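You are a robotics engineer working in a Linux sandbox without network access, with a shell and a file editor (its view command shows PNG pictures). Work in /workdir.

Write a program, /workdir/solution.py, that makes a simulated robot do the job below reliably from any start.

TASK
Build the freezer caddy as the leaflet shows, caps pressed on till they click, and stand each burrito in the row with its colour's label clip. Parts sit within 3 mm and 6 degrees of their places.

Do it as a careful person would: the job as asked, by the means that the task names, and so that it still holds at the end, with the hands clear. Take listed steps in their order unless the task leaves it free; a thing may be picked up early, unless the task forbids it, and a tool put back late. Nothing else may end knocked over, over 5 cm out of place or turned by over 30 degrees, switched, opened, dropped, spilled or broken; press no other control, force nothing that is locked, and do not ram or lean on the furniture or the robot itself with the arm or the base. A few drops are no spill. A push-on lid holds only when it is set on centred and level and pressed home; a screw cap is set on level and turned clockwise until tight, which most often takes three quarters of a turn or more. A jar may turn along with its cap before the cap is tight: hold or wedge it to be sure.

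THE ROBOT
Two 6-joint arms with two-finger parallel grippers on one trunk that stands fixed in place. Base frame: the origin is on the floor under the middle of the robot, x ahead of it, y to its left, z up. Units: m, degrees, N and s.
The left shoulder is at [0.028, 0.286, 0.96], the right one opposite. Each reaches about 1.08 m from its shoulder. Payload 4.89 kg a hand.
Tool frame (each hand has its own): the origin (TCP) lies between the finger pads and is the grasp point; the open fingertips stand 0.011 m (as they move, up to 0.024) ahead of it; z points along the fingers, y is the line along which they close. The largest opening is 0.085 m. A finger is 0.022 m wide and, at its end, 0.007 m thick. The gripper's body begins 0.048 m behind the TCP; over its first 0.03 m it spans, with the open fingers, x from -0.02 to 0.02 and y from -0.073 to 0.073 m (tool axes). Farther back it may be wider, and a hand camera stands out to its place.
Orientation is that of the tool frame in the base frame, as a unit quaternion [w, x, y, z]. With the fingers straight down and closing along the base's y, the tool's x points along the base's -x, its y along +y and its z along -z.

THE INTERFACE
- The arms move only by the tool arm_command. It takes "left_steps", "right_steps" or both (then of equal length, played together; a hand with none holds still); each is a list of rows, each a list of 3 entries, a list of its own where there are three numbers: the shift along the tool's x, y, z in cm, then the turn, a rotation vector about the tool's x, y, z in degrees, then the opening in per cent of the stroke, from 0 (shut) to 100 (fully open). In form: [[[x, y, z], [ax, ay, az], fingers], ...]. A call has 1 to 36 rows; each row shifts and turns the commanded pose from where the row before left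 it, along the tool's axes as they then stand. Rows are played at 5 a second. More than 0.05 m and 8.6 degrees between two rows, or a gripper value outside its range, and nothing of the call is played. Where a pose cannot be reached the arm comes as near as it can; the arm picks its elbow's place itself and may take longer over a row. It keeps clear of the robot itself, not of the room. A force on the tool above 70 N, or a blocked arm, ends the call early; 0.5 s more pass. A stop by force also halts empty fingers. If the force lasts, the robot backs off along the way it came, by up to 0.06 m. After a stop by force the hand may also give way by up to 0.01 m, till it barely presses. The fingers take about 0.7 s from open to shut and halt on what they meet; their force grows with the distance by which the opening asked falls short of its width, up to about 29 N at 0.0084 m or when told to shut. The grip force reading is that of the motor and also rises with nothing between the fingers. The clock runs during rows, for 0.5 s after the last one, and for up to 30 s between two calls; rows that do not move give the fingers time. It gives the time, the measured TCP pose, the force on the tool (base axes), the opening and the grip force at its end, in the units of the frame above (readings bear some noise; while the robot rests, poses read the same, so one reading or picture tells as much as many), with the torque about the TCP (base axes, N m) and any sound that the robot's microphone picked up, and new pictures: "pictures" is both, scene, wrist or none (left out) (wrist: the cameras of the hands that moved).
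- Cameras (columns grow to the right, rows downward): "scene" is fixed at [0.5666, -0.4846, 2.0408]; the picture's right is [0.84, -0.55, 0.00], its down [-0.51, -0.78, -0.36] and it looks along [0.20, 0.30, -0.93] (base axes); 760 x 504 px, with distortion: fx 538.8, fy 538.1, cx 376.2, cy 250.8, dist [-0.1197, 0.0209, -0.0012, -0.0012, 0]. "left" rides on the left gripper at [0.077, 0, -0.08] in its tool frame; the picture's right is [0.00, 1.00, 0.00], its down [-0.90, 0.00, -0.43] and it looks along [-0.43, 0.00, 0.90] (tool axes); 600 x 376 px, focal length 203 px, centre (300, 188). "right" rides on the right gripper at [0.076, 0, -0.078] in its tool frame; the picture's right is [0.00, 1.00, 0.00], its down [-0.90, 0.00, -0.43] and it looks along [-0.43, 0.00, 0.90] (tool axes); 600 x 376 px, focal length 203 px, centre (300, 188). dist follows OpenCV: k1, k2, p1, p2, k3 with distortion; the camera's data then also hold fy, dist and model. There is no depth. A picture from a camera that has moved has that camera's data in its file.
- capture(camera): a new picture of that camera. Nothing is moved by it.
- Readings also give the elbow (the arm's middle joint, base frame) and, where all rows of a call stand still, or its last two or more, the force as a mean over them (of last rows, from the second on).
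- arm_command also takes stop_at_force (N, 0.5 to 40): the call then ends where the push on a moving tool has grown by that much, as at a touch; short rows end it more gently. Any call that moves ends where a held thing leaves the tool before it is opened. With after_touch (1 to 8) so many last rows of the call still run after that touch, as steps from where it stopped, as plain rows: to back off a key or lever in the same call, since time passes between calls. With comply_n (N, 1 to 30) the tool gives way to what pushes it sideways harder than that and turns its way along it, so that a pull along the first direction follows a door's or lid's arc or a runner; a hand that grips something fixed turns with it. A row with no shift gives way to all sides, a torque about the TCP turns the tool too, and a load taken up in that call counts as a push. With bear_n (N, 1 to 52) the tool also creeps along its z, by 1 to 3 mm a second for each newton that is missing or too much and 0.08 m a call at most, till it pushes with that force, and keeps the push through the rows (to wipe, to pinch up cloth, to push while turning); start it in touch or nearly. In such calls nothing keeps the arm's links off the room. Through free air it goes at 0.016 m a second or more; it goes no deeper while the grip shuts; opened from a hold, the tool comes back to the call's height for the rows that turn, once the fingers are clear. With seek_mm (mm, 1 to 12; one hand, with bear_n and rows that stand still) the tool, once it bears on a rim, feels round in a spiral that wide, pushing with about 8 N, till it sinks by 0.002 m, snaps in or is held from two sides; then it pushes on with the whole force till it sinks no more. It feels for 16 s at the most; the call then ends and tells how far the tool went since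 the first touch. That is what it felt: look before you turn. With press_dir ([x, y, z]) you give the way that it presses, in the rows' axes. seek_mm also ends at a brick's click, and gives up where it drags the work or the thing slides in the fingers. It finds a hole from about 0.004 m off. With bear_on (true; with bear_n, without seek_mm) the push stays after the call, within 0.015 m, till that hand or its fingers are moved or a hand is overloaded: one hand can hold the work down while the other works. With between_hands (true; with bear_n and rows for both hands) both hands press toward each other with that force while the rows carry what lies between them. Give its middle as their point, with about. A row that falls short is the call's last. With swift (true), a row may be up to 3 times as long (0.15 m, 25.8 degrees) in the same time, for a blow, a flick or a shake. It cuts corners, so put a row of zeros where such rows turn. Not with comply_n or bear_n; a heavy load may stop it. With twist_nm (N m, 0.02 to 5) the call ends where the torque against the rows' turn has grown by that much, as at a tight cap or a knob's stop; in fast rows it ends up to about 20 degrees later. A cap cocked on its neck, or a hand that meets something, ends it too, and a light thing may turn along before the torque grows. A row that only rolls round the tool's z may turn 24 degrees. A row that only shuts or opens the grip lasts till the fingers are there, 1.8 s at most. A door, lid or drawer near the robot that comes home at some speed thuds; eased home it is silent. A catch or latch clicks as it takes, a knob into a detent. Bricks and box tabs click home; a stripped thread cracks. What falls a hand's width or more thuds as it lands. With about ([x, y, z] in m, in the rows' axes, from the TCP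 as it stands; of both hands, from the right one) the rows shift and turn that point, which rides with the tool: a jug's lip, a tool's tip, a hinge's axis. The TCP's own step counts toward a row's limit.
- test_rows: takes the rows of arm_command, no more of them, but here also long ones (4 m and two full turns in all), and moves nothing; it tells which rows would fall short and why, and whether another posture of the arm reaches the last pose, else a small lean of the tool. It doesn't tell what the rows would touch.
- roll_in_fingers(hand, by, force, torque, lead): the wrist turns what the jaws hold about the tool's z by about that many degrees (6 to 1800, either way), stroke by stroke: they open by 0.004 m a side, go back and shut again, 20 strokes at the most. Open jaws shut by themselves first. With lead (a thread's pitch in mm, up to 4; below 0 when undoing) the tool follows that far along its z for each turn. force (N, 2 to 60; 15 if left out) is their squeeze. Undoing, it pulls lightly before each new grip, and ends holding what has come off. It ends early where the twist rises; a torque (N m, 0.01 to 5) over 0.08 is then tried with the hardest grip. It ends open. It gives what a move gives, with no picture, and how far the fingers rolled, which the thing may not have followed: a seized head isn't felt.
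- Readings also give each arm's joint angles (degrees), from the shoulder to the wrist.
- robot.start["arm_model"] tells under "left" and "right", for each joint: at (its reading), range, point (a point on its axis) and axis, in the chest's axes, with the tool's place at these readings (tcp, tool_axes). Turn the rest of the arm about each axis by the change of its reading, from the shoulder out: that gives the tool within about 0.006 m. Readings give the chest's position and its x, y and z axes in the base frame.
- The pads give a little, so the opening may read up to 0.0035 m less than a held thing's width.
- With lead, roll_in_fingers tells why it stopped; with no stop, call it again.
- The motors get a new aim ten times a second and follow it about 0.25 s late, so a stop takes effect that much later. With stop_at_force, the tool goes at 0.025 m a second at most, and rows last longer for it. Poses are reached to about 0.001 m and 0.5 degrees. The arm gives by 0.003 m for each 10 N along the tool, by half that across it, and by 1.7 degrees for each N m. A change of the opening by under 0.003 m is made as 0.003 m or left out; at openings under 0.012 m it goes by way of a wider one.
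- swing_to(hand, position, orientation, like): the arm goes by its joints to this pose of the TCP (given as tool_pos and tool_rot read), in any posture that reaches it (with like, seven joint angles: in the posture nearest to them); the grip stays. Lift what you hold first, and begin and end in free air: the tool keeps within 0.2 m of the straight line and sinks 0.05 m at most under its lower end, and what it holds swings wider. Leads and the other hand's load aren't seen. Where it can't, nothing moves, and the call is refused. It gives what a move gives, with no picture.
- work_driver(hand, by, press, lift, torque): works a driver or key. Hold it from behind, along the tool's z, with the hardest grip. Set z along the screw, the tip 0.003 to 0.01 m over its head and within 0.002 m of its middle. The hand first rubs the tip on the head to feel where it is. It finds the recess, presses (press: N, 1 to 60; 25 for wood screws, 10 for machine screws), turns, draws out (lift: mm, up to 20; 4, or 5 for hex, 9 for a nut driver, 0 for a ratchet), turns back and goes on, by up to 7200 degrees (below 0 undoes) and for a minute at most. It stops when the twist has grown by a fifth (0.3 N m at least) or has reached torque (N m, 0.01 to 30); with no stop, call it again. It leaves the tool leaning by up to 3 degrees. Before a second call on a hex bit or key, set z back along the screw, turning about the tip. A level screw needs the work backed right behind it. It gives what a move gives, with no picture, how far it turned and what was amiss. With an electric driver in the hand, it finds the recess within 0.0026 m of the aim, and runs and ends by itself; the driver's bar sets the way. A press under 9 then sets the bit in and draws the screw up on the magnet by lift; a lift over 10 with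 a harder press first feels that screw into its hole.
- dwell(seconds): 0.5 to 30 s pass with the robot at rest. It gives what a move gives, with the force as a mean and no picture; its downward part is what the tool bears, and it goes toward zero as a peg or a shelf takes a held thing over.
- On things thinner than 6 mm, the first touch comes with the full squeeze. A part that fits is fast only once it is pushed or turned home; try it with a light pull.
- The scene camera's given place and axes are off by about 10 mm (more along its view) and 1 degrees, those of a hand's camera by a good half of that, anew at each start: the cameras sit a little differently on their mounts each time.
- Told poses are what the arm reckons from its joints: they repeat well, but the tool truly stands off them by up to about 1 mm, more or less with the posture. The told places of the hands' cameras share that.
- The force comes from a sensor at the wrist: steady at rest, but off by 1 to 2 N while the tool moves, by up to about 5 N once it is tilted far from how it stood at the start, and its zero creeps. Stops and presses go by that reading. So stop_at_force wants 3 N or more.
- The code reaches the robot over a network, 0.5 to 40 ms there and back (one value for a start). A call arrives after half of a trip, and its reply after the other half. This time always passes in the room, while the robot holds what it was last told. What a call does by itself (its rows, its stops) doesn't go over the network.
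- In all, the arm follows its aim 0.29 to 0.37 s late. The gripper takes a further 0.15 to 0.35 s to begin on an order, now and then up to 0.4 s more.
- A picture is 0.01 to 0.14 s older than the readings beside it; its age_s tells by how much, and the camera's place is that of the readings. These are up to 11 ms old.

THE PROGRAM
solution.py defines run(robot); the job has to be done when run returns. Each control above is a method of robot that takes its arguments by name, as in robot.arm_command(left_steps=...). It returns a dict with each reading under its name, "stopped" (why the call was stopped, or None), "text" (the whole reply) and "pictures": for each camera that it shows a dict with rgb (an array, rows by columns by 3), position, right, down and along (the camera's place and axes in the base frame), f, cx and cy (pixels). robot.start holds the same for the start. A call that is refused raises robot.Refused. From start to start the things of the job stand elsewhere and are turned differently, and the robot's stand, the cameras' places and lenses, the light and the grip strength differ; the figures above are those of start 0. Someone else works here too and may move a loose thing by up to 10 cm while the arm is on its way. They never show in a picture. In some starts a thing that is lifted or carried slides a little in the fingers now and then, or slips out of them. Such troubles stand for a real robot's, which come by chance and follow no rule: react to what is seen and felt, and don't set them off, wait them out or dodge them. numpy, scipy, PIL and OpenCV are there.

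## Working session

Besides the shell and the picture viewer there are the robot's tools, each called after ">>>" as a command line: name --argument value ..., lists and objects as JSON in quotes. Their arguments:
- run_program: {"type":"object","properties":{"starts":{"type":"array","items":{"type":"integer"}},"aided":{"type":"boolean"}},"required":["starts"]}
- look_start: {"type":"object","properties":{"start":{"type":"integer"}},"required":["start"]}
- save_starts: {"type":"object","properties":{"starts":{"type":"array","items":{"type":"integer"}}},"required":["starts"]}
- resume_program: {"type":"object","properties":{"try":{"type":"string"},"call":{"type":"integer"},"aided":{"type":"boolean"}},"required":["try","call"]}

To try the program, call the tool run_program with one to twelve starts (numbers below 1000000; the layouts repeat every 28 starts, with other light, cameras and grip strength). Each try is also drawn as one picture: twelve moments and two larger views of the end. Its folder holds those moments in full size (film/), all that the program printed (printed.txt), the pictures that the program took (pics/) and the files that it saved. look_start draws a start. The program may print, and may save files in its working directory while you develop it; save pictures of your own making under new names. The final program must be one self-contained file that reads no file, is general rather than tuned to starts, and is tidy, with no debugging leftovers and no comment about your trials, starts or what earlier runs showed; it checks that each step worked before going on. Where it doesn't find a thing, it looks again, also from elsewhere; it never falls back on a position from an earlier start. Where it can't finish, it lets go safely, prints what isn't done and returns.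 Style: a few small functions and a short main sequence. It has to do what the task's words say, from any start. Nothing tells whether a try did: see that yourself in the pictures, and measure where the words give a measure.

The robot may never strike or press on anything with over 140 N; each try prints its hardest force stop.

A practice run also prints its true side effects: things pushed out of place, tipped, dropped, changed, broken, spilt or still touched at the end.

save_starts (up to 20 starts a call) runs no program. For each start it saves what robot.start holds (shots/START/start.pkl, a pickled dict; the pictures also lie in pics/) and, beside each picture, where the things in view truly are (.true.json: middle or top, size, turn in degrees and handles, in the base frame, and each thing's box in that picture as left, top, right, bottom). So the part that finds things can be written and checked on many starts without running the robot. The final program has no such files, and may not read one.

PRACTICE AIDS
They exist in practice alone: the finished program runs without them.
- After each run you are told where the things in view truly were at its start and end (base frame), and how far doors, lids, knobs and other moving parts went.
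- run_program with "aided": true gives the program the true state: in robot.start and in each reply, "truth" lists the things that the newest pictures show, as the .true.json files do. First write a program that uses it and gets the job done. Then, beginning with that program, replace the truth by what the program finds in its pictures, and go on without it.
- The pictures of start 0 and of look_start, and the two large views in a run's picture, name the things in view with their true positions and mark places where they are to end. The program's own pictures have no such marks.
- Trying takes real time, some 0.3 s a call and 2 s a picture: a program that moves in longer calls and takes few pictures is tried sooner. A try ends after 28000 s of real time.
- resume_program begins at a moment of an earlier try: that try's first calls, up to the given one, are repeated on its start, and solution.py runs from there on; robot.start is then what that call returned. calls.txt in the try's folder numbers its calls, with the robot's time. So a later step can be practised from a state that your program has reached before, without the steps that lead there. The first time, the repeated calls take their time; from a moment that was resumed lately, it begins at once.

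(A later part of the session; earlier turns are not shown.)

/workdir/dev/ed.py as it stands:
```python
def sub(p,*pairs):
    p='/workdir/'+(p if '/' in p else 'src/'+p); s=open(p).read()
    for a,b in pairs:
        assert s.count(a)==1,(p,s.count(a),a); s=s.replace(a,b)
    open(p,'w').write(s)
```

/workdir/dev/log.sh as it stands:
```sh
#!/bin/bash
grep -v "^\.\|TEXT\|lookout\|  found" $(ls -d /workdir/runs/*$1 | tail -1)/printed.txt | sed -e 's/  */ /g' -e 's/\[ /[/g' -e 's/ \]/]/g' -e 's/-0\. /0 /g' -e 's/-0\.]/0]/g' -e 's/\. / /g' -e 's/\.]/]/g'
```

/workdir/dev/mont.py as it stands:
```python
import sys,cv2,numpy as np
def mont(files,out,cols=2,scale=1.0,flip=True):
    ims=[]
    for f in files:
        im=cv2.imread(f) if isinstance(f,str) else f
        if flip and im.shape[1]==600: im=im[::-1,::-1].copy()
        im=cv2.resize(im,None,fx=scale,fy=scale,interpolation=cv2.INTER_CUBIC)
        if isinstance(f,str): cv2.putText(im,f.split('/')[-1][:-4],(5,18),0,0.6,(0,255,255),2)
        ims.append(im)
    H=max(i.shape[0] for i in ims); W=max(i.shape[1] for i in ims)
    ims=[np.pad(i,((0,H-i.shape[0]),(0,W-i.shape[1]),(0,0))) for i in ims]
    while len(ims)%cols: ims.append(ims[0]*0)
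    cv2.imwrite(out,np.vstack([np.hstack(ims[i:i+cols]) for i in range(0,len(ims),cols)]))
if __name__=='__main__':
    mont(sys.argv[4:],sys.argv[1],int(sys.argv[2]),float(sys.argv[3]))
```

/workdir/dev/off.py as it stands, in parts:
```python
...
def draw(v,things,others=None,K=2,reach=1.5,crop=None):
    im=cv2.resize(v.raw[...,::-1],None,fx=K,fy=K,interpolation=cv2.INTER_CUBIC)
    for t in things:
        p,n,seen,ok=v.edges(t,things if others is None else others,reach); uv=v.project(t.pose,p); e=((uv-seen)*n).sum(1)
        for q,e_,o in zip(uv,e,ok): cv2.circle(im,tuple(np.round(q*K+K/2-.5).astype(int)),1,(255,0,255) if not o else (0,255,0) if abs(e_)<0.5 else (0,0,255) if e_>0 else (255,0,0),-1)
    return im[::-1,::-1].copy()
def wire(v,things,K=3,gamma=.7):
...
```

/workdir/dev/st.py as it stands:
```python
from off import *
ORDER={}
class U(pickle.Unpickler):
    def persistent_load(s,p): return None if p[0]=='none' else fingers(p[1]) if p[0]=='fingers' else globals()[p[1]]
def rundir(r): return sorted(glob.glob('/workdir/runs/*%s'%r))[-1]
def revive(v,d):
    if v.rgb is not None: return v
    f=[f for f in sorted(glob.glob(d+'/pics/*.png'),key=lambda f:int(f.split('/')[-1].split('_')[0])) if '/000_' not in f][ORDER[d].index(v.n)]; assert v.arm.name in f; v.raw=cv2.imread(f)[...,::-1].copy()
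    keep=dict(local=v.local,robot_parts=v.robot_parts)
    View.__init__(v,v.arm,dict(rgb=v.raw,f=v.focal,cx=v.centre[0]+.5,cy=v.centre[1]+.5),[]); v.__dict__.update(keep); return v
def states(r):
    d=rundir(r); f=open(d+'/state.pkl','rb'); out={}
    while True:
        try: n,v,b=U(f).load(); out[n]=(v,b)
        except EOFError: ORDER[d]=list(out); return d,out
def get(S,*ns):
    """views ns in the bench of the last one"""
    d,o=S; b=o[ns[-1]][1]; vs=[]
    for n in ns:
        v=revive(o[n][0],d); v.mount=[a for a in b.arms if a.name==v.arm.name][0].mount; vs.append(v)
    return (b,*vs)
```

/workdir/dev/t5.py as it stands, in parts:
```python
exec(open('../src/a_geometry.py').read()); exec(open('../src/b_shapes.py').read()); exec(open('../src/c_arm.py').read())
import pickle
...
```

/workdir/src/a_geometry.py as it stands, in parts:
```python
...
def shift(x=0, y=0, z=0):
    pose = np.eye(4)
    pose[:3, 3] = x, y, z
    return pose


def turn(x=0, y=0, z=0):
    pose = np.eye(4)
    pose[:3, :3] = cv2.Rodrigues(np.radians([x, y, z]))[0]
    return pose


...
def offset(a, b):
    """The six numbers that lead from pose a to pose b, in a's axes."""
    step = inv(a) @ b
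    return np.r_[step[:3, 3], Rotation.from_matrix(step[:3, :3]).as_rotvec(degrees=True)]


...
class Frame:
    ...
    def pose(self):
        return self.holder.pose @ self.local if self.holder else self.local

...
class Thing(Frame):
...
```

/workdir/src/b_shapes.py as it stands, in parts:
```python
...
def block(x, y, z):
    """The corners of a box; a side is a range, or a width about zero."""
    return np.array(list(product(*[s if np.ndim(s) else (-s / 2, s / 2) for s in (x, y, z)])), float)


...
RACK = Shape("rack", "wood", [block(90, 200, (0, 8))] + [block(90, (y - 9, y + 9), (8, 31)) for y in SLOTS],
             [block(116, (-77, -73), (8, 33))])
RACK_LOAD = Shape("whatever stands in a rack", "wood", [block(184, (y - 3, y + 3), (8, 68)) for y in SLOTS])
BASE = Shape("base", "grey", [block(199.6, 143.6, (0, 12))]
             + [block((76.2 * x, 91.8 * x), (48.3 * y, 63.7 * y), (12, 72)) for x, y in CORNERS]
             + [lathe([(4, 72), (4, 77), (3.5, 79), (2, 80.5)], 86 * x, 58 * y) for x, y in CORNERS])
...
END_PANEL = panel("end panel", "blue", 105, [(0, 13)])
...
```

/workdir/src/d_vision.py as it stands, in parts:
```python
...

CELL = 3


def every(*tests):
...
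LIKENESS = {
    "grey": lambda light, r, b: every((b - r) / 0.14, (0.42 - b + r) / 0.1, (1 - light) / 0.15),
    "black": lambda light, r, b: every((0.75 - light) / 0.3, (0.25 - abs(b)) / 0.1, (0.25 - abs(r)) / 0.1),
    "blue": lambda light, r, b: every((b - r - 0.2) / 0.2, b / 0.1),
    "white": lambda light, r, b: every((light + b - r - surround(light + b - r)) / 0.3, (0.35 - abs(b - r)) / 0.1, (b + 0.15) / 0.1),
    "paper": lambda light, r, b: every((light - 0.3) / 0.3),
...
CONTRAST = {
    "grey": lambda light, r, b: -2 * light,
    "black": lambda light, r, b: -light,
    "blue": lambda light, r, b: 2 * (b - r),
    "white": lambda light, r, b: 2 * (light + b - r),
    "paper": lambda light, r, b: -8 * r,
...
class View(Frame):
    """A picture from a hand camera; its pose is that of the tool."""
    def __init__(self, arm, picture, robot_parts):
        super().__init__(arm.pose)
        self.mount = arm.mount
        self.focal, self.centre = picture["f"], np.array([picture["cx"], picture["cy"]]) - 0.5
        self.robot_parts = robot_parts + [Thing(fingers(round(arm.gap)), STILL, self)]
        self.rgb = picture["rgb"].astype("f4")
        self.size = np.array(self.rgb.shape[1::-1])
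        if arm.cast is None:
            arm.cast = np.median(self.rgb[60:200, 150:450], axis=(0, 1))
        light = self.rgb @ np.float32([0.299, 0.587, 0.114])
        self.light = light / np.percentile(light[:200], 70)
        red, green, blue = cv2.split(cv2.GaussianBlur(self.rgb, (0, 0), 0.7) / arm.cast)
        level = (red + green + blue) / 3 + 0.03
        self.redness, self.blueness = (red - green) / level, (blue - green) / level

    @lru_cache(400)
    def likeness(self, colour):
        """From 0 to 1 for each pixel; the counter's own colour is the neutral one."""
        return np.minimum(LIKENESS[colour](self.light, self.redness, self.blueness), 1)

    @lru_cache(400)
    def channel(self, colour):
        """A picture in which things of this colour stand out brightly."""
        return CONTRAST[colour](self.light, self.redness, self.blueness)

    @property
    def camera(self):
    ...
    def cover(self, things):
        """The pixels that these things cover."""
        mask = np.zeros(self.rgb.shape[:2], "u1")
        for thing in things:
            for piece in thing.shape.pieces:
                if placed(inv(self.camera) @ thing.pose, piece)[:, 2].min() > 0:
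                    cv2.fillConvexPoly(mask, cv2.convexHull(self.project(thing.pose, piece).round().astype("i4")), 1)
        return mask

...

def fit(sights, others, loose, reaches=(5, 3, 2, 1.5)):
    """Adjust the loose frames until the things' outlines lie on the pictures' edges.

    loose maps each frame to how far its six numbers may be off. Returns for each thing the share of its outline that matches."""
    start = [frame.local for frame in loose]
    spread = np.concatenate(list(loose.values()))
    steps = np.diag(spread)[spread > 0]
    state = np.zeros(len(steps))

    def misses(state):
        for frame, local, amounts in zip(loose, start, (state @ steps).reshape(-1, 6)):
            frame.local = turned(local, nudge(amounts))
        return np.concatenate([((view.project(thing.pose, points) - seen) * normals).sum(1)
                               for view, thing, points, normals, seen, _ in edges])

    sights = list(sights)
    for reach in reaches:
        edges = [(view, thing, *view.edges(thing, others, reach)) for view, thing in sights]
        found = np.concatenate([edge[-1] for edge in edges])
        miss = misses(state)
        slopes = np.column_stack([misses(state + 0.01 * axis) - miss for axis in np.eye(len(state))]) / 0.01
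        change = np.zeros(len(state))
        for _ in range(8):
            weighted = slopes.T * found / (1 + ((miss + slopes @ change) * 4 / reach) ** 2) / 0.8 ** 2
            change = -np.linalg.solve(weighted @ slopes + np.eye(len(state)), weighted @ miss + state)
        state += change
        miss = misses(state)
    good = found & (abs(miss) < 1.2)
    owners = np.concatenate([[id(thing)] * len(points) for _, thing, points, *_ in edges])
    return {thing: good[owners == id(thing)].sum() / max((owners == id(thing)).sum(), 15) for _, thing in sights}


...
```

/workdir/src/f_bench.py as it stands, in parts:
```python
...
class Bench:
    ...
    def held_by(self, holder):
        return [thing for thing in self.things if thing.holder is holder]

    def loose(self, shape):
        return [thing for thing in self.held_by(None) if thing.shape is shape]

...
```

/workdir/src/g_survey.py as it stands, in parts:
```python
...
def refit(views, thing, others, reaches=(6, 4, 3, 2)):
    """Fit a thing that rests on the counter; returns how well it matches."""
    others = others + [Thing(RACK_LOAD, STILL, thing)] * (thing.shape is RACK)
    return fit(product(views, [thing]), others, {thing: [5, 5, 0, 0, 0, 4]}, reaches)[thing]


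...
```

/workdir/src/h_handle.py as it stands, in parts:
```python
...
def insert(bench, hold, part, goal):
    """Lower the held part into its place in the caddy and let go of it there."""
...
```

```bash
cd /workdir; ls runs | tail -14; du -sh runs; df -h . | tail -1; free -m | head -2; for s in 4 22; do echo "== $s"; dev/log.sh 015_start$s | cut -c1-150 | tail -n +14 | head -50; done
```

```text
014_start23
014_start5
015_start1
015_start15
015_start17
015_start2
015_start22
015_start23
015_start3
015_start4
015_start6
015_start7
015_start8
015_start9
897M	runs
/dev/vda        252G  2.5G   79G   3% /
               total        used        free      shared  buff/cache   available
Mem:            3984         330        3647          13         227        3654
== 4
 inspect @74 0.66 0.77 [0 -0.5 0.6 0 0 0] [-0.4 0.2 0 0 -0.2 -0.2] TRUE[0.7 -0.5 0.1] tilt 0
 lowered (0, 0) True [-0.2 -0.1 -0.8 -0.4 0 0] [0.3 0.1 1.7] 4.0
 inspect @80 0.77 0.89 [-0.1 0.4 -0.1 0 0 -0.1] [0.7 -0.5 0.9 -3.3 -0.6 0.3] TRUE[0.1 0.3 0] tilt 0
end panel @81 t227 (-232 -123 38 up+z yaw -1) TRUE[-0.5 -0.7 0] tilt 0 [R c6 t0 r0 e31 s65 o21 g(-12 26)] [R c3 t0 r0 e37 s-3 o21 g(-12 26)]
 before grasp 0.64 [0.5 -0.5 0 0 0 0.7]
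 before grasp 0.78 [7.1 -0.4 0 0 0 0]
TROUBLE the end panel has moved @90
end panel @106 t313 (-233 -124 38 up+z yaw -1) TRUE[0.3 -0.3 0] tilt 0 [R c6 t0 r0 e31 s65 o21 g(-12 26)] [R c3 t0 r0 e37 s-3 o21 g(-12 26)]
 before grasp 0.67 [0.4 -0.4 0 0 0 0.2]
 before grasp 0.69 [7.9 0.1 0 0 0 0.7]
TROUBLE the end panel has moved @111
end panel @127 t379 (-233 -123 38 up+z yaw -1) TRUE[0.9 -0.8 0] tilt 0 [R c6 t0 r0 e30 s65 o21 g(-12 26)] [R c3 t0 r0 e37 s-3 o21 g(-12 26)]
 before grasp 0.84 [1.7 -0.8 0 0 0 0.4]
 before grasp 0.81 [7.1 -0.1 0 0 0 0.4]
TROUBLE the end panel has moved @132
end panel @148 t449 (-232 -123 38 up+z yaw -0) TRUE[-1 -1 0] tilt 0 [R c6 t0 r0 e31 s66 o21 g(-12 26)] [R c3 t0 r0 e37 s-3 o21 g(-12 26)]
 before grasp 0.62 [-0.7 -0.8 0 0 0 0.1]
 before grasp 0.73 [7.3 -0.3 0 0 0 0.2]
TROUBLE the end panel has moved @153
end panel @169 t518 (-232 -123 38 up+z yaw -1) TRUE[-0.1 -0.4 0] tilt 0 [R c6 t0 r0 e31 s65 o21 g(-12 26)] [R c3 t0 r0 e37 s-3 o21 g(-12 26)]
 before grasp 0.71 [0.2 -0.6 0 0 0 0.1]
 before grasp 0.7 [7.4 0 0 0 0 0.5]
TROUBLE the end panel has moved @174
Not done: no end panel
END calls 190 time 613.8 cpu 128
== 22
 inspect @76 0.68 0.79 [0.2 0.5 0.3 0 0 0] [-0.4 0.3 -0.1 0 0.1 -0.1] TRUE[-0.2 -0.4 0.9] tilt 0
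 lowered (0, 0) True [-0.2 -0.2 -0.8 -0.3 0 -0.2] [-0.4 0.2 0.7] 4.0
 inspect @83 0.76 0.92 [-0.7 -0.1 0.9 0 0 -0.1] [1 -1.1 0.6 -4.1 -1.2 0.5] TRUE[0.3 1 0] tilt 0
end panel @84 t226 (-226 -116 38 up+z yaw -0) TRUE[-0.7 -1.3 0] tilt 0 [R c9 t15 r0 e45 s72 o21 g(-3 26)] [R c4 t15 r0 e53 s0 o21 g(-3 26)]
 before grasp 0.87 [-3.8 -0.3 0 0 0 0.7]
 before grasp 0.72 [3.3 -0.7 0 0 0 -0.2]
 gripped 4.0 [-0.2 -0.5 0 -0.2 0 -0.2] [-0.9 0.4 -0.4]
 inspect @99 0.6 0.67 [0.6 0.4 0.4 0 0 0.7] [-5.5 -0.1 1.8 -0.4 -0.4 -0.2] TRUE[-0.9 1.4 -1.3] tilt 0
 JAMMED (0, 0) True [-15.3 1.6 -60.8 -0.2 0.2 0.2] [-2.2 -0.7 0.7] 4.0
 JAMMED (2, 0) True [-17.7 0.1 -59.9 0.1 0 -0.1] [-2 1.6 0.7] 4.0
 JAMMED (-2, 0) True [-13.7 0.4 -59.3 0.3 0 -0.1] [0 -0.9 0.2] 4.0
 JAMMED (0, 1.5) True [-15 2.5 -56.8 0.3 -0.2 0.4] [-0.2 -0.5 -0.3] 4.0
 JAMMED (0, -1.5) True [-13.4 -0.9 -55.8 -0.2 -0.2 -0.2] [-0.4 -0.8 1.4] 4.0
 JAMMED (2, 1.5) True [-16.7 1.7 -55.2 -0.2 -0.2 -0.2] [-0.6 -1 0.4] 4.0
 JAMMED (-2, -1.5) True [-12 -0.5 -55.7 0 -0.2 0.3] [-1 -0.7 1] 4.0
 JAMMED (2, -1.5) True [-16.2 -0.7 -54.9 0.2 0.2 0.2] [-1.3 0.8 0.4] 4.0
 JAMMED (-2, 1.5) True [-12.5 1.7 -54.8 0 -0.3 -0.2] [-0.8 -0.7 0.9] 4.0
 inspect @141 0.53 0.83 [2.6 2.9 -0.3 0 0 -1.8] [0.8 -0.4 -1 -0.3 -8.2 0] TRUE[-1 1.9 -0.4] tilt 7
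 JAMMED (0, 0) True [-6.5 1.2 -59.2 0.3 0.2 0.2] [-1.2 -0.9 0.7] 4.0
 JAMMED (2, 0) True [-8.5 0.2 -58.4 0.2 -0.2 0.1] [0.2 -1.1 -0.3] 4.0
 JAMMED (-2, 0) True [-4.3 1.4 -60.2 -0.2 0 0] [-0.5 0.9 -0.1] 4.0
 JAMMED (0, 1.5) True [-6.2 2.6 -59.2 -0.2 0 -0.1] [-0.5 0 -0.3] 4.0
 JAMMED (0, -1.5) True [-7 -0.2 -58.8 -0.3 -0.1 0.2] [-0.2 -0.3 -0.3] 4.0
 JAMMED (2, 1.5) True [-6.8 2 -55.1 -0.1 0.1 0.1] [-0.3 0 0.2] 4.0
 JAMMED (-2, -1.5) True [-4.4 -0.8 -55.3 0.3 -0.1 0.1] [-0.7 1.1 0.2] 4.0
 JAMMED (2, -1.5) True [-8.1 -0.8 -53.4 0 0.2 0.2] [0.2 0.3 -0.3] 4.0
 JAMMED (-2, 1.5) True [-3.9 1.9 -52.7 0.1 -0.3 0.1] [-0.3 0 -0.1] 4.0
 inspect @180 0.55 0.76 [3.2 1.6 -0.6 0 0 2.6] [-0.2 -0.1 0.9 -0.4 11.3 0.1] TRUE[-0.4 0.9 -0.5] tilt 12
 JAMMED (0, 0) True [-17.4 1.3 -56.9 0.3 0.2 0.1] [-0.6 -1.8 0.2] 4.0
 JAMMED (2, 0) True [-21.1 0.2 -57.3 0.7 -0.3 0] [-0.1 -2.2 0.1] 4.0
 JAMMED (-2, 0) True [-17.1 1.4 -58.8 -0.1 -0.1 -0.1] [-1.1 -0.1 -0.6] 4.0
 JAMMED (0, 1.5) True [-17.5 2.1 -56.2 0.1 -0.1 0.2] [-0.7 -1 0.7] 4.0
 JAMMED (0, -1.5) True [-18.9 -0.5 -54.7 -0.2 0 0] [0.4 -0.4 0.2] 4.0
 JAMMED (2, 1.5) True [-18.9 3.2 -54.1 0.1 -0.2 0] [-0.6 -0.9 -0.4] 4.0
 JAMMED (-2, -1.5) True [-15.1 0 -55.3 0 -0.2 0] [-0.6 -0.2 0.4] 4.0
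 JAMMED (2, -1.5) True [-18.7 -0.1 -53 0 -0.2 0.1] [-0.8 -0.5 -0.2] 4.0
 JAMMED (-2, 1.5) True [-14.5 2.3 -52.3 0.1 -0.2 0] [-0.5 -0.9 -0.3] 4.0
TROUBLE the end panel does not go home @219
Not done: still holding
END calls 220 time 465.1 cpu 129
```

```bash
cd /workdir/dev && cat > t32.py <<'E'
from st import *
rows=[]
for r,ns in (('015_start4',(87,89)),('015_start22',(90,92))):
    S=states(r); print([n for n in S[1] if 80<n<100])
    ims=[]
    for a in [n for n in S[1] if 84<n<95][:2]:
        b,v=get(S,a)
        part=min(b.loose(END_PANEL),key=lambda t:norm((t.pose-v.pose)[:3,3]))
        o=min([o for o in b.truth if o['name']=='end panel'],key=lambda o:norm(np.multiply(o['centre'],1000)-part.pose[:3,3]))
        T=Thing(END_PANEL,shift(*np.multiply(o['centre'],1000))@turn(z=o['yaw']))
        im=wire(v,[T],K=2,gamma=1)[::-1,::-1]
        print(refit([v],part,b.things,(8,5,3,2)),offset(T.pose,part.pose))
        ims+= [draw(v,[part],b.things,K=2)[:,400:800],im[:,400:800]]
    rows.append(np.hstack(ims))
cv2.imwrite('/workdir/v/a.png',np.vstack(rows))
E
OMP_NUM_THREADS=1 python t32.py; ls ../runs/015_start1 ../runs/015_start23; tail -3 ../runs/015_start1/* 2>/dev/null | cut -c1-200
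```

```text
[81, 87, 89, 94, 96, 98]
0.6421052631578947 [ 0.94  0.19  0.    0.    0.   -0.02]
0.7777777777777778 [ 8.02 -0.19  0.    0.    0.   -0.01]
[83, 84, 90, 92, 99]
0.8727272727272727 [-3.09  1.06  0.    0.    0.    0.48]
0.7236842105263158 [0.21 0.37 0.   0.   0.   0.31]
../runs/015_start1:
pics
printed.txt
solution.py
state.pkl

../runs/015_start23:
pics
printed.txt
solution.py
state.pkl
```

View /workdir/v/a.png

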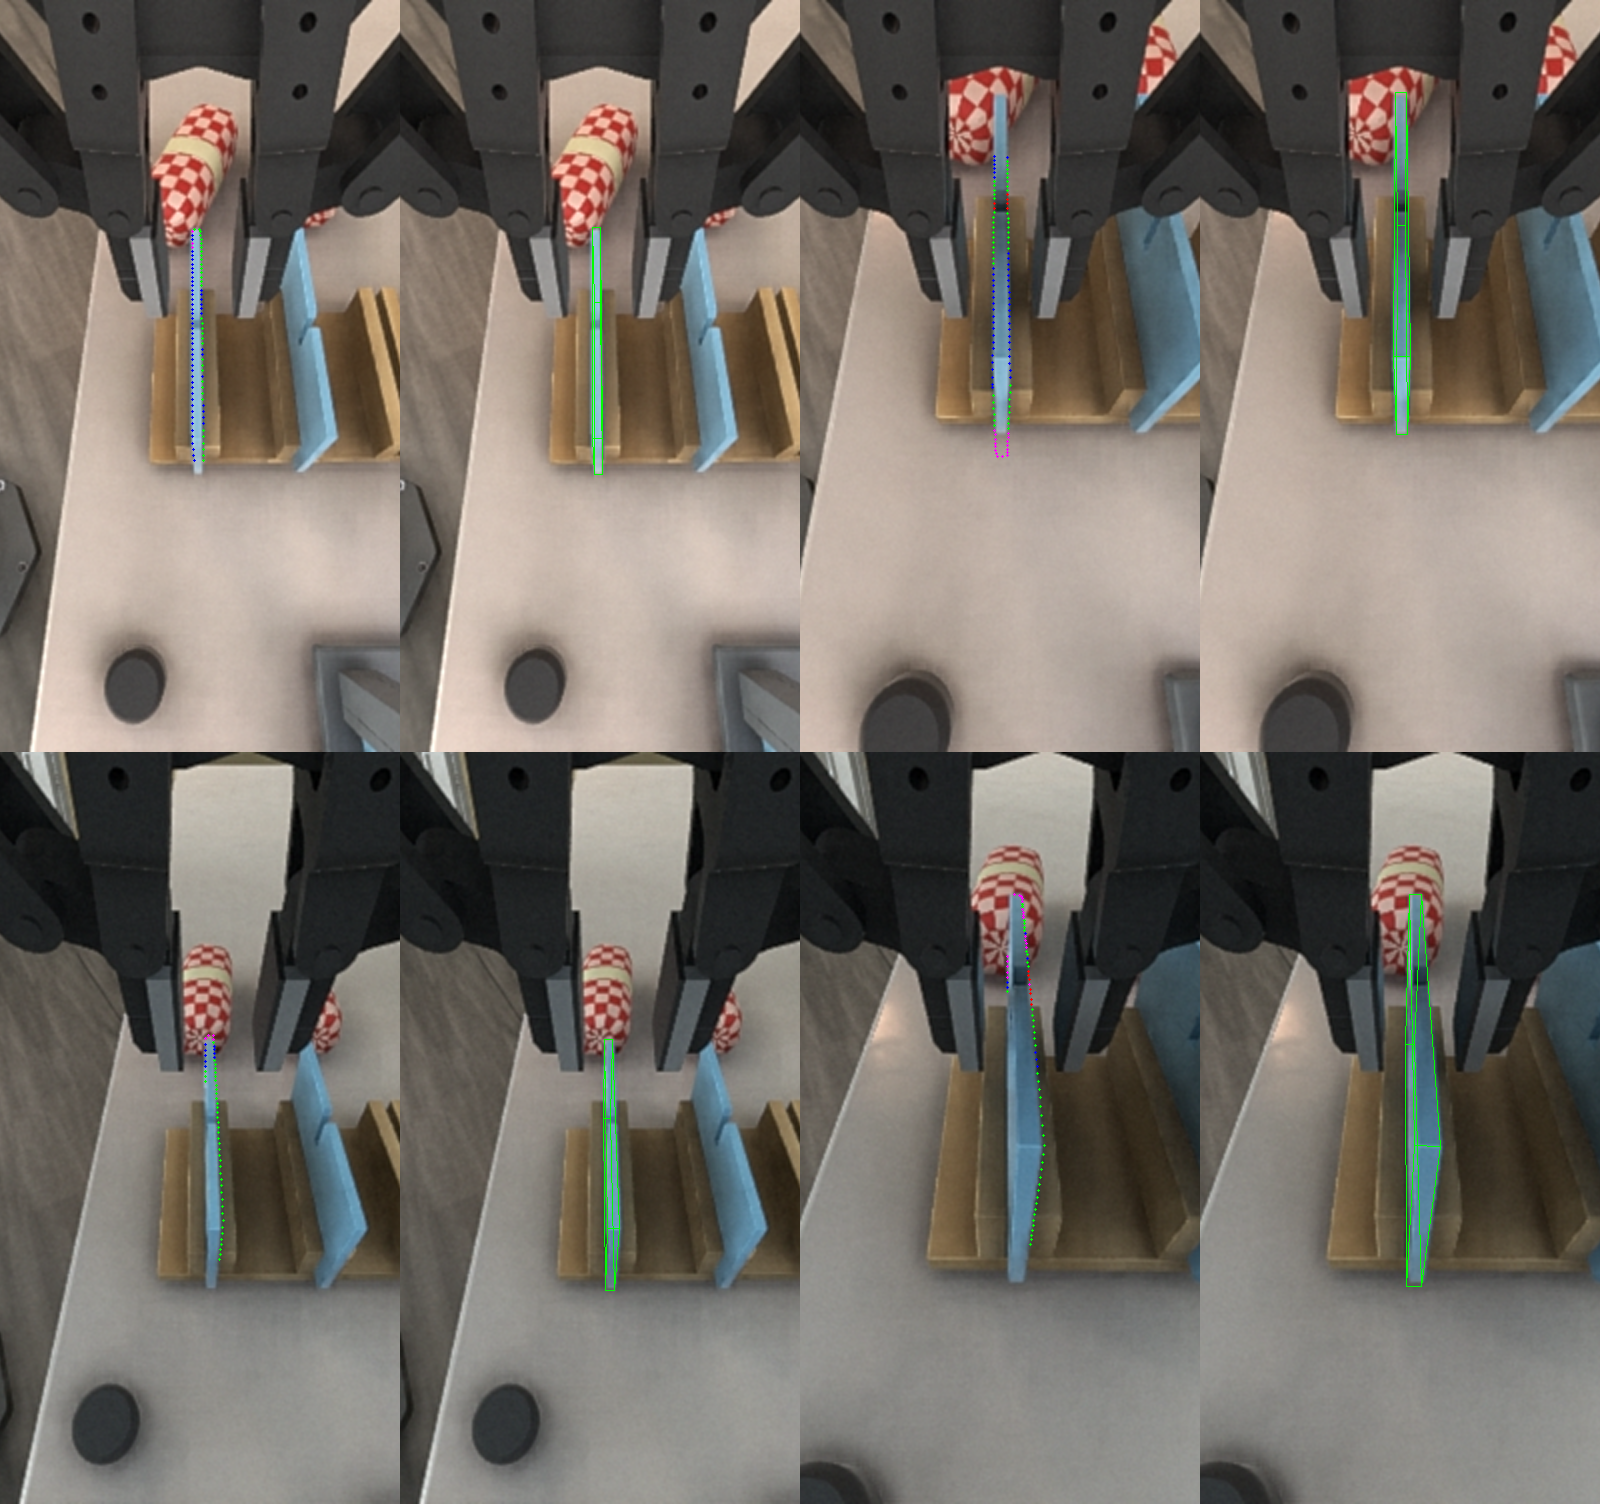

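```bash
cd /workdir/runs && for s in 1 2 3 6 7 9 15 23 4 8 17; do d=015_start$s; echo $s $(ls $d/pics | wc -l) $(stat -c %s $d/printed.txt) $(du -sh $d | cut -f1) $(stat -c %y $d/solution.py | cut -c12-19) $(stat -c %y $d/state.pkl | cut -c12-19) $(ls -t --time-style=+%T -l $d/pics | sed -n 2p | awk '{print $6,$7}'); done; ls -d 014_start11 && ls 014_start11/pics | wc -l; cd ..; dev/log.sh 015_start17 | cut -c1-150 | grep -n "" | sed -n '/clip/,$p' | grep -v gripped | tail -62; dev/log.sh 015_start8 | grep -c JAMM;  dev/log.sh 015_start8 | grep "TROUB\|STOPP\|JAMM" | cut -c1-150
```

```text
1 38 1615 7.1M 01:21:50 01:22:33 00:00:00 000_left.json
2 38 1613 6.8M 01:21:51 01:22:34 00:00:00 000_left.json
3 38 1712 7.2M 01:22:05 01:22:49 00:00:00 000_left.json
6 38 1697 7.5M 01:22:05 01:22:48 00:00:00 000_left.json
7 38 1621 6.4M 01:21:51 01:22:33 00:00:00 000_left.json
9 38 1714 7.0M 01:21:50 01:22:31 00:00:00 000_left.json
15 122 6300 25M 01:21:38 01:35:53 00:00:00 000_left.json
23 122 5728 21M 01:21:38 01:35:57 00:00:00 000_left.json
4 142 7696 28M 01:22:05 01:43:05 00:00:00 000_left.json
8 282 17400 52M 01:21:38 01:49:29 00:00:00 000_left.json
17 258 16780 46M 01:21:38 01:48:47 00:00:00 000_left.json
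014_start11
154
80:red clip @283 t813 (179 113 17 up+z yaw 17) TRUE[-1.2 2.1 0] tilt 0 [R c21 t20 r0 e29 s21 o54 g(-0 27)] [R c25 t20 r0 e68 s-10 o54 g(-0 27)]
81: before grasp 1.0 [-0.3 2.4 0 0 0 -2.8]
82: before grasp 0.94 [-0.1 -0.8 0 0 0 -2.4]
84: inspect @295 0.61 0.94 [0.1 0.6 -0.2 0 0 0.2] [0.2 -0.1 -0.7 -0.6 -0.1 0] TRUE[0.7 -0.1 0.6] tilt 1
85: JAMMED (0, 0) True [-4.1 0.4 -11.1 -0.1 -0.1 0] [-0.3 0.3 0.9] 39.9
86: lowered (2, 0) False [-0.1 -2 0.1 0 0.1 -0.1] [0 0.1 -1.1] 39.9
87: inspect @307 0.59 0.98 [0.3 -0.2 0.4 0 0 -0.1] [2 1 0.4 1.4 0.3 0.2] TRUE[0.2 -0.4 -0.9] tilt 0
88:green clip @308 t868 (236 -184 5 up+y yaw -12) TRUE[-0.3 1 0] tilt 90 [L c51 t45 r-0 e68 s-138 o54 g(-0 18)] [L c48 t45 r0 e80 s30 o54 g(-0 18)]
89: before grasp 0.98 [0.9 0 -1.1 0 -1.7 0]
90: before grasp 0.98 [0.5 0 1 0 -0.5 0]
92: inspect @324 0.81 0.84 [1.7 -0.7 -0.7 0 0 -0.2] [-0.2 5.1 0 -3.9 0.1 0] TRUE[-0.8 -4.4 0.6] tilt 0
93: lowered (0, 0) True [-5.6 -0.4 -5.3 0 -0.1 0.1] [-1.4 -0.4 1.6] 39.9
94: inspect @331 0.91 0.0 [-0.1 -0.1 0.4 0 0 0.3] [0 -0.1 -0.3 0 -0.1 0] TRUE[2.1 -20.8 -55.9] tilt 90
95:red burrito @332 t928 (-367 82 21 up+y yaw -168) TRUE[-2.9 1.8 0] tilt 90 [L c26 t53 r0 e48 s-44 o52 g(-6 36)] [L c15 t37 r0 e75 s39 o52 g(-6 36)]
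96: before grasp 0.41 [-1.1 0 -1 0 -0.6 0]
97: before grasp 0.37 [-0.3 0 1.8 0 -0.4 0]
99: inspect @344 0.83 0.49 [0 0.1 -0.1 0 0 -0.1] [-4.9 0.3 -4 0.3 -6.7 0] TRUE[-1.1 7 0.5] tilt 2
100: lowered (0, 0) True [-0.1 0.7 -1.3 -0.1 -0.2 -0.3] [-1 -0.4 0.4] 41.6
101: inspect @355 0.87 0.68 [-0.1 0.7 0.3 0 0 -0.3] [-0.2 -1.9 1.8 -5.8 0.7 0] TRUE[-3.7 2.1 -2.1] tilt 0
102:red burrito @356 t993 (-390 -131 21 up+y yaw 176) TRUE[-2.9 -0.5 0] tilt 90 [L c14 t30 r-0 e120 s65 o52 g(-9 40)] [L c38 t60 r0 e105 s-8 o52 g(-9 40)]
103: before grasp 0.63 [0.7 0 -1.1 0 -0.2 0]
104: before grasp 0.41 [-0.4 0 1.2 0 0.5 0]
106: inspect @371 0.52 0.53 [-0.1 -0.7 0.1 0 0 -0.2] [1.5 -0.1 2.3 0.1 -3 0] TRUE[-0.7 2.2 0] tilt 176
107: lowered (0, 0) False [0.5 0.2 0.1 0 0 0] [-1.2 0.6 -1.6] 41.6
108: inspect @382 0.36 0.83 [0.4 0.8 -0.2 0 0 0.3] [0.4 0.3 0.6 1.1 1.6 0] TRUE[-1 0.6 -0.9] tilt 180
109:red burrito @383 t1071 (-389 -54 21 up+y yaw -179) TRUE[-2.8 -0.5 0] tilt 90 [L c26 t53 r-0 e112 s56 o52 g(-6 36)] [L c14 t37 r0 e101 s-15 o52 g(-6 36
110: before grasp 0.54 [1.4 0 3.5 0 0.3 0]
111: before grasp 0.35 [0.1 0 0.5 0 0.7 0]
113: inspect @397 0.34 0.5 [-0.2 -0.9 0.6 0 0 0.1] [-0.9 0.3 -2.4 0.2 1.2 0] TRUE[0.1 1.3 0.7] tilt 179
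114: lowered (0, 0) False [-0.8 -0.1 -1.2 0 0.4 0] [-1 0.2 -1.7] 41.6
115: inspect @406 0.5 0.77 [0 -0.1 -0.2 0 0 0] [-1.4 0.4 0.9 1.7 5.8 0] TRUE[1.9 2.4 -1.6] tilt 180
116:green burrito @407 t1132 (397 -129 21 up+y yaw -4) TRUE[0.1 -0.9 0] tilt 90 [R c31 t60 r-0 e52 s-35 o52 g(-5 44)] [R c11 t30 r0 e55 s3 o52 g(-5 44)]
117: before grasp 0.57 [-1 0 2.1 0 -0.1 0]
118: before grasp 0.43 [0.2 0 -1.8 0 1.1 0]
120: inspect @421 0.29 0.5 [-1.4 0.8 -0.2 0 0 0.4] [-2.2 0.3 -1.7 -0.2 2.6 0] TRUE[-0.3 3 -1] tilt 0
121: lowered (0, 0) True [-0.1 -0.1 -1.4 0.1 -0.2 0] [-0.1 0.7 -0.1] 41.6
122: inspect @427 0.33 0.64 [-0.6 1 -0.1 0 0 -0.2] [1.4 1 1.9 1.7 0.9 0] TRUE[1.9 2.3 -2.3] tilt 0
123:green burrito @428 t1195 (396 -53 21 up+y yaw 0) TRUE[1.3 -0.6 0] tilt 90 [R c22 t45 r-0 e30 s-47 o52 g(-7 42)] [R c37 t45 r0 e67 s35 o52 g(-7 42)]
124: before grasp 0.72 [-0.1 0 -1.2 0 0.6 0]
125: before grasp 0.7 [0 0 1.9 0 0.2 0]
127: inspect @441 0.51 0.5 [0.1 -0.6 -0.5 0 0 0.1] [1.1 0.2 1.4 -0.2 -0.5 0] TRUE[1.3 -0.2 0.2] tilt 0
128: lowered (0, 0) False [0 -0.3 0.2 0 -0.2 -0.1] [0 0.6 -2.5] 41.6
129: inspect @448 0.36 0.65 [-0.3 0.4 0.6 0 0 -0.4] [2.1 -0.1 8.4 -2.1 0.2 0] TRUE[2.4 -2.3 1] tilt 0
130:green burrito @449 t1256 (373 69 21 up+y yaw -8) TRUE[-0.8 1.7 0] tilt 90 [R c57 t47 r15 e24 s-59 o52 g(-12 47)] [R c42 t45 r0 e75 s23 o52 g(-12 47)]
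131: before grasp 0.5 [1.8 0 -1.6 0 -0.3 0]
132: before grasp 0.4 [-0.3 0 -0.5 0 0.7 0]
134:TROUBLE no free way for the right arm @458
135:Not done: still holding
136:END calls 459 time 1287.7 cpu 181
1
TROUBLE the red burrito is not where it was @370
 JAMMED (0, 0) True [-3.9 0.2 -9.8 -0.4 0.6 0.2] [-2 -0.4 0] 41.5
```

```bash
dmesg 2>/dev/null | grep -i "killed process" | tail -12 | cut -c1-200; cd /workdir; tail -n 2 runs/015_start1/printed.txt | cut -c1-150;  tail -n 2 runs/015_start23/printed.txt | cut -c1-150; for s in 15 23; do dev/log.sh 015_start$s | grep "TROUB\|STOPP\|JAMM" | cut -c1-150; done
```

```text
  found green burrito [0.66] @40 t123 (397 40 21 up+y yaw 7) TRUE[0.  1.8 0. ] tilt 90
  found red clip [0.86 0.  ] @40 t123 (141 -141 17 up+z yaw 38) TRUE[-0.1  0.7  0. ] tilt 0
   gripped 4.0 [ 0.1 -0.2  0.3 -0.1  0.   0.1] [0.5 0.8 1. ]
   lookout 320 55 45
TROUBLE the end panel has moved @91
```

```bash
cd /workdir/dev && cat > ev.py <<'E'
from st import *
import copy
def true_of(b,t):
    c=[o for o in b.truth if o['name'].split()[-1]==t.shape.name.split()[-1]]
    P=t.pose[:3,3]+([0,0,40.5] if t.shape is BASE else 0)
    if not c: return None
    o=min(c,key=lambda o:norm(np.multiply(o['centre'],1000)-P))
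    if norm(np.multiply(o['centre'],1000)-P)>30: return None
    return o
def centre(o): return np.multiply(o['centre'],1000)-([0,0,41] if 'base' in o['name'] else 0)
def inspections(r):
    """first look at each held part"""
    S=states(r); ns=list(S[1]); last=None
    for a,c in zip(ns,ns[1:]):
        v,b=S[1][c]
        held=[t for t in b.things if isinstance(t.holder,Arm)]
        if c==a+1 and held and S[1][a][0].arm.name==held[0].holder.name!=v.arm.name:
            key=len(b.held_by(b.base))
            if key==last: continue
            last=key; b,v1,v2=get(S,a,c); b.truth=list(b.truth)+list(S[1][a][1].truth)
            yield a,b,v1,v2,held[0]
def befores(r):
    """looks before a grasp"""
    S=states(r); ns=list(S[1])
    for a in ns:
        v,b=S[1][a]
        if any(isinstance(t.holder,Arm) for t in b.things) or a<41: continue
        L=[t for t in b.held_by(None) if isinstance(t.shape,Part)]
        if not L: continue
        t=min(L,key=lambda t:norm((t.pose-v.pose@shift(z=40))[:3,3]))
        if norm((t.pose-v.pose@shift(z=40))[:3,3])<90 and v.arm.opening<80:
            b,v=get(S,a); yield a,b,v,t
E
cat > t34.py <<'E'
from ev import *
for r in sys.argv[1:]:
    print(r)
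    for a,b,v1,v2,part in inspections(r):
        o=true_of(b,part)
        if o: print('  %s@%d'%(part.shape.name[:9],a),((centre(o)-part.pose[:3,3])@b.site[:3,:3]).round(0).astype(int),o['tilt'],end=';')
    print()
E
OMP_NUM_THREADS=1 python t34.py 015_start{8,17,15,23,22,4}; python - <<'E'
import cv2,glob,numpy as np
fs=sorted(glob.glob('/workdir/runs/015_start8/pics/*right.png'))
print([f[-14:] for f in fs[:12]])
ims=[cv2.resize(cv2.imread(f)[::-1,::-1],None,fx=1.3,fy=1.3) for f in (fs[6],fs[7])]
cv2.imwrite('/workdir/v/a.png',np.hstack(ims))
E
```

```text
015_start8
  side pane@57 [0 0 0] 0;  side pane@80 [0 0 0] 1;  end panel@100 [ 0 -1  1] 0;  end panel@125 [0 1 0] 0;  short div@146 [0 0 0] 0;  short div@166 [0 0 0] 1;  long divi@186 [-1  0  1] 0;  red clip@304 [0 0 0] 0;  green cli@332 [ 1 -1  0] 0;  red burri@356 [ 0  1 -2] 180;  red burri@399 [ 0  1 -1] 180;  red burri@421 [ 0  0 -1] 0;  green bur@445 [ 0  0 -2] 1;  green bur@469 [ 0  0 -2] 179;  green bur@490 [0 0 0] 179;
015_start17
  side pane@55 [-1  1  0] 0;  side pane@78 [ 0  1 -1] 0;  end panel@100 [ 1 -2  0] 1;  end panel@122 [-1  2  1] 0;  short div@147 [-1  2  0] 0;  short div@168 [ 1  0 -1] 0;  long divi@187 [-1  1  1] 0;  red clip@295 [1 0 0] 1;  green cli@324 [-1  1  1] 0;  red burri@344 [-1  2 -3] 2;  red burri@371 [0 3 2] 176;  red burri@397 [-1  1 -2] 179;  green bur@421 [ 0  1 -3] 0;  green bur@441 [0 0 2] 0;
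015_start15
  side pane@56 [-1  0 -1] 0;  side pane@75 [-1  0  1] 0;  end panel@96 [ 2 -1  0] 0;  end panel@117 [0 0 0] 0;  short div@140 [ 2 -3  0] 0;  short div@163 [2 0 0] 0;  long divi@181 [ 5  0 -1] 0;
015_start23
  side pane@53 [1 0 0] 0;  side pane@75 [1 0 0] 1;  end panel@120 [-1  2  0] 0;  end panel@141 [0 1 1] 0;  short div@161 [-1  0 -1] 0;  short div@178 [-1 -1  0] 0;
015_start22
  side pane@57 [0 0 1] 0;  side pane@76 [-1  0  1] 0;  end panel@99 [-1 -4  0] 0;
015_start4
  side pane@56 [0 0 0] 1;  side pane@74 [0 0 0] 0;
['/000_right.png', '/009_right.png', '/013_right.png', '/015_right.png', '/018_right.png', '/022_right.png', '/051_right.png', '/053_right.png', '/056_right.png', '/076_right.png', '/087_right.png', '/103_right.png']
```

View /workdir/v/a.png

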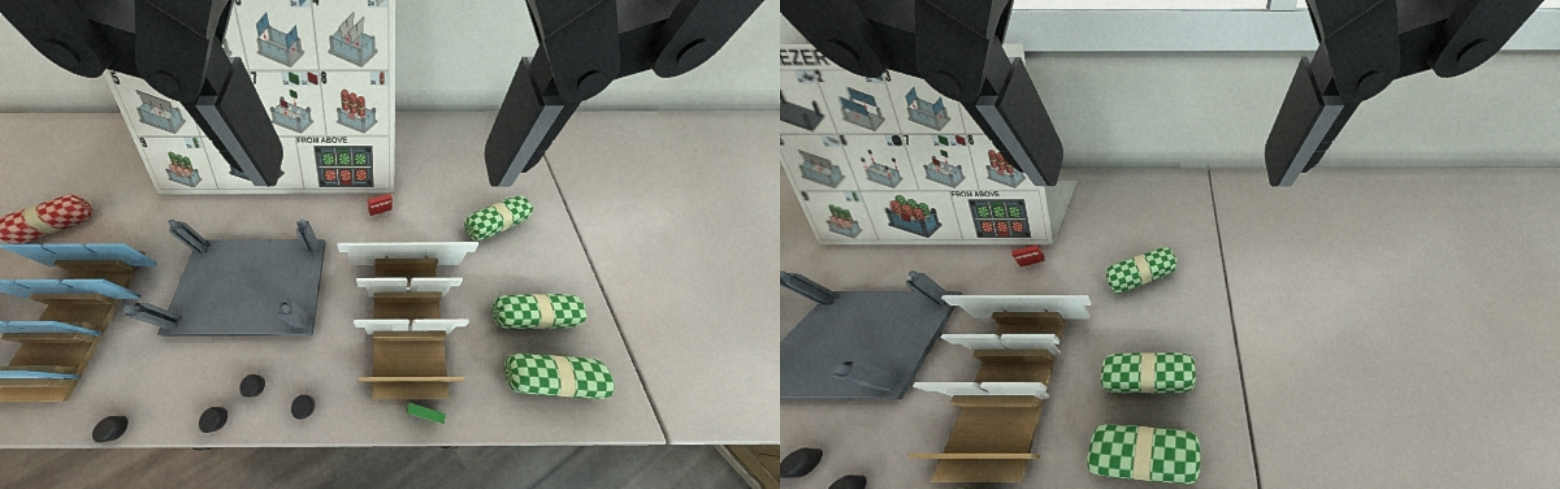

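```bash
cd /workdir && cp -r src v/src_015 && python - <<'E'
import sys; sys.path.insert(0,'dev')
from ed import sub
sub('b_shapes.py',('[block(116, (-77, -73), (8, 33))])','[block(116, (-75, -75), (8, 33))])'))
sub('d_vision.py',
('''        self.rgb = picture["rgb"].astype("f4")
        self.size = np.array(self.rgb.shape[1::-1])
        if arm.cast is None:
            arm.cast = np.median(self.rgb[60:200, 150:450], axis=(0, 1))
        light = self.rgb @ np.float32([0.299, 0.587, 0.114])
        self.light = light / np.percentile(light[:200], 70)
        red, green, blue = cv2.split(cv2.GaussianBlur(self.rgb, (0, 0), 0.7) / arm.cast)
        level = (red + green + blue) / 3 + 0.03
        self.redness, self.blueness = (red - green) / level, (blue - green) / level

    @lru_cache(400)
    def likeness(self, colour):
        """From 0 to 1 for each pixel; the counter's own colour is the neutral one."""
        return np.minimum(LIKENESS[colour](self.light, self.redness, self.blueness), 1)

    @lru_cache(400)
    def channel(self, colour):
        """A picture in which things of this colour stand out brightly."""
        return CONTRAST[colour](self.light, self.redness, self.blueness)
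''','''        rgb = picture["rgb"].astype("f4")
        self.size = np.array(rgb.shape[1::-1])
        if arm.cast is None:
            arm.cast = np.median(rgb[60:200, 150:450], axis=(0, 1))
        light = rgb @ np.float32([0.299, 0.587, 0.114])
        self.light = light / np.percentile(light[:200], 70)
        red, green, blue = cv2.split(cv2.GaussianBlur(rgb, (0, 0), 0.7) / arm.cast)
        level = (red + green + blue) / 3 + 0.03
        self.redness, self.blueness = (red - green) / level, (blue - green) / level
        self.sharpness = level / cv2.GaussianBlur(level, (0, 0), P_BLUR) if P_BLUR else 1

    @lru_cache(40)
    def likeness(self, colour):
        """From 0 to 1 for each pixel; the counter's own colour is the neutral one."""
        return np.minimum(LIKENESS[colour](self.light, self.redness, self.blueness), 1)

    @lru_cache(40)
    def channel(self, colour):
        """A picture in which things of this colour stand out brightly."""
        return CONTRAST[colour](self.light, self.redness * self.sharpness, self.blueness * self.sharpness)
'''),
('np.zeros(self.rgb.shape[:2], "u1")','np.zeros(self.light.shape, "u1")'),
('CELL = 3\n','CELL = 3\nP_BLUR, P_EDGE, P_POINT, P_SCALE = 0, 0.12, 0.25, 4\n'),
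('''def fit(sights''','''def trust(normals, seen, found):
    """The weights of edge points. Those on one line err together, so a long edge counts little more than a short one."""
    in_line = (normals @ normals.T > 0.95) & (abs(normals @ seen.T - (normals * seen).sum(1)[:, None]) < 3)
    return found / (P_POINT + P_EDGE * (in_line & found).sum(1))


def fit(sights'''),
('''        miss = misses(state)
        slopes''','''        weights = np.concatenate([trust(*edge[-3:]) for edge in edges])
        miss = misses(state)
        slopes'''),
('slopes.T * found / (1 + ((miss + slopes @ change) * 4 / reach) ** 2) / 0.8 ** 2','slopes.T * weights / (1 + ((miss + slopes @ change) * P_SCALE / reach) ** 2)'))
sub('dev/st.py',("if v.rgb is not None: return v","if v.light is not None: return v"))
E
cd dev && cat > t35.py <<'E'
from ev import *
import off
R=['015_start%d'%k for k in (8,17,15,23,22,4)]
D=[(r[4:],a,b,v,t,t.local) for r in R for a,b,v,t in befores(r) if true_of(b,t)]
print(len(D))
def resharp(v,s):
    rgb=cv2.GaussianBlur(v.raw.astype('f4'),(0,0),.7)/v.arm.cast; level=rgb.mean(2)+.03
    v.sharpness=level/cv2.GaussianBlur(level,(0,0),s) if s else 1
for blur,edge,point,scale in [(0,0,.64,4),(0,.12,.25,4),(2,.12,.25,4),(2,.12,.25,2.5),(3,.25,.25,2.5),(2,.5,.25,2.5)]:
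    off.P_EDGE,off.P_POINT,off.P_SCALE=edge,point,scale; View.channel.cache_clear(); E={}
    for r,a,b,v,t,L in D:
        resharp(v,blur); t.local=L; o=true_of(b,t); m=refit([v],t,b.things,(8,5,3,2))
        e=(centre(o)-t.pose[:3,3])@turn(z=o['yaw'])[:3,:3]
        E.setdefault(t.shape.colour if t.shape.colour in('blue','white') else t.shape.name.split()[-1],[]).append([e[0],e[1],m])
    print((blur,edge,point,scale),*['%s rms%s max%s m%.2f/%.2f |'%(k,np.sqrt((np.array(e)**2).mean(0))[:2].round(1),abs(np.array(e)).max(0)[:2].round(1),np.array(e)[:,2].mean(),np.array(e)[:,2].min()) for k,e in E.items()])
E
OMP_NUM_THREADS=1 python t35.py
```

```text
109
(0, 0, 0.64, 4) blue rms[2.6 0.5] max[8.8 1. ] m0.74/0.52 | white rms[1.2 0.6] max[4.  1.7] m0.84/0.63 | clip rms[1.5 0.5] max[2.8 0.8] m0.92/0.52 | burrito rms[0.6 1.8] max[1.1 4. ] m0.50/0.34 |
(0, 0.12, 0.25, 4) blue rms[1.7 0.4] max[10.6  0.9] m0.72/0.35 | white rms[0.9 0.6] max[1.7 1.7] m0.84/0.63 | clip rms[1.5 0.5] max[2.9 0.8] m0.92/0.54 | burrito rms[0.7 1.9] max[1.2 3.9] m0.48/0.31 |
(2, 0.12, 0.25, 4) blue rms[1.7 0.4] max[10.5  0.9] m0.88/0.57 | white rms[1.1 0.6] max[3.  1.8] m0.85/0.64 | clip rms[1.5 0.5] max[2.8 0.8] m0.90/0.49 | burrito rms[0.6 1.9] max[1.  3.6] m0.52/0.31 |
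(2, 0.12, 0.25, 2.5) blue rms[0.9 0.4] max[1.9 0.9] m0.90/0.57 | white rms[1.2 0.6] max[3.2 1.8] m0.85/0.64 | clip rms[1.5 0.5] max[2.8 0.8] m0.91/0.51 | burrito rms[0.6 1.8] max[1.  3.6] m0.52/0.31 |
(3, 0.25, 0.25, 2.5) blue rms[0.9 0.4] max[2.  0.9] m0.92/0.59 | white rms[1.2 0.6] max[3.1 1.8] m0.85/0.64 | clip rms[1.5 0.5] max[2.5 0.8] m0.90/0.52 | burrito rms[0.6 1.8] max[1.3 3.6] m0.54/0.34 |
(2, 0.5, 0.25, 2.5) blue rms[1.8 0.4] max[11.3  0.8] m0.90/0.59 | white rms[1.  0.6] max[2.  1.7] m0.85/0.63 | clip rms[1.5 0.5] max[2.8 0.8] m0.90/0.49 | burrito rms[0.6 1.8] max[1.2 3.6] m0.51/0.29 |
```

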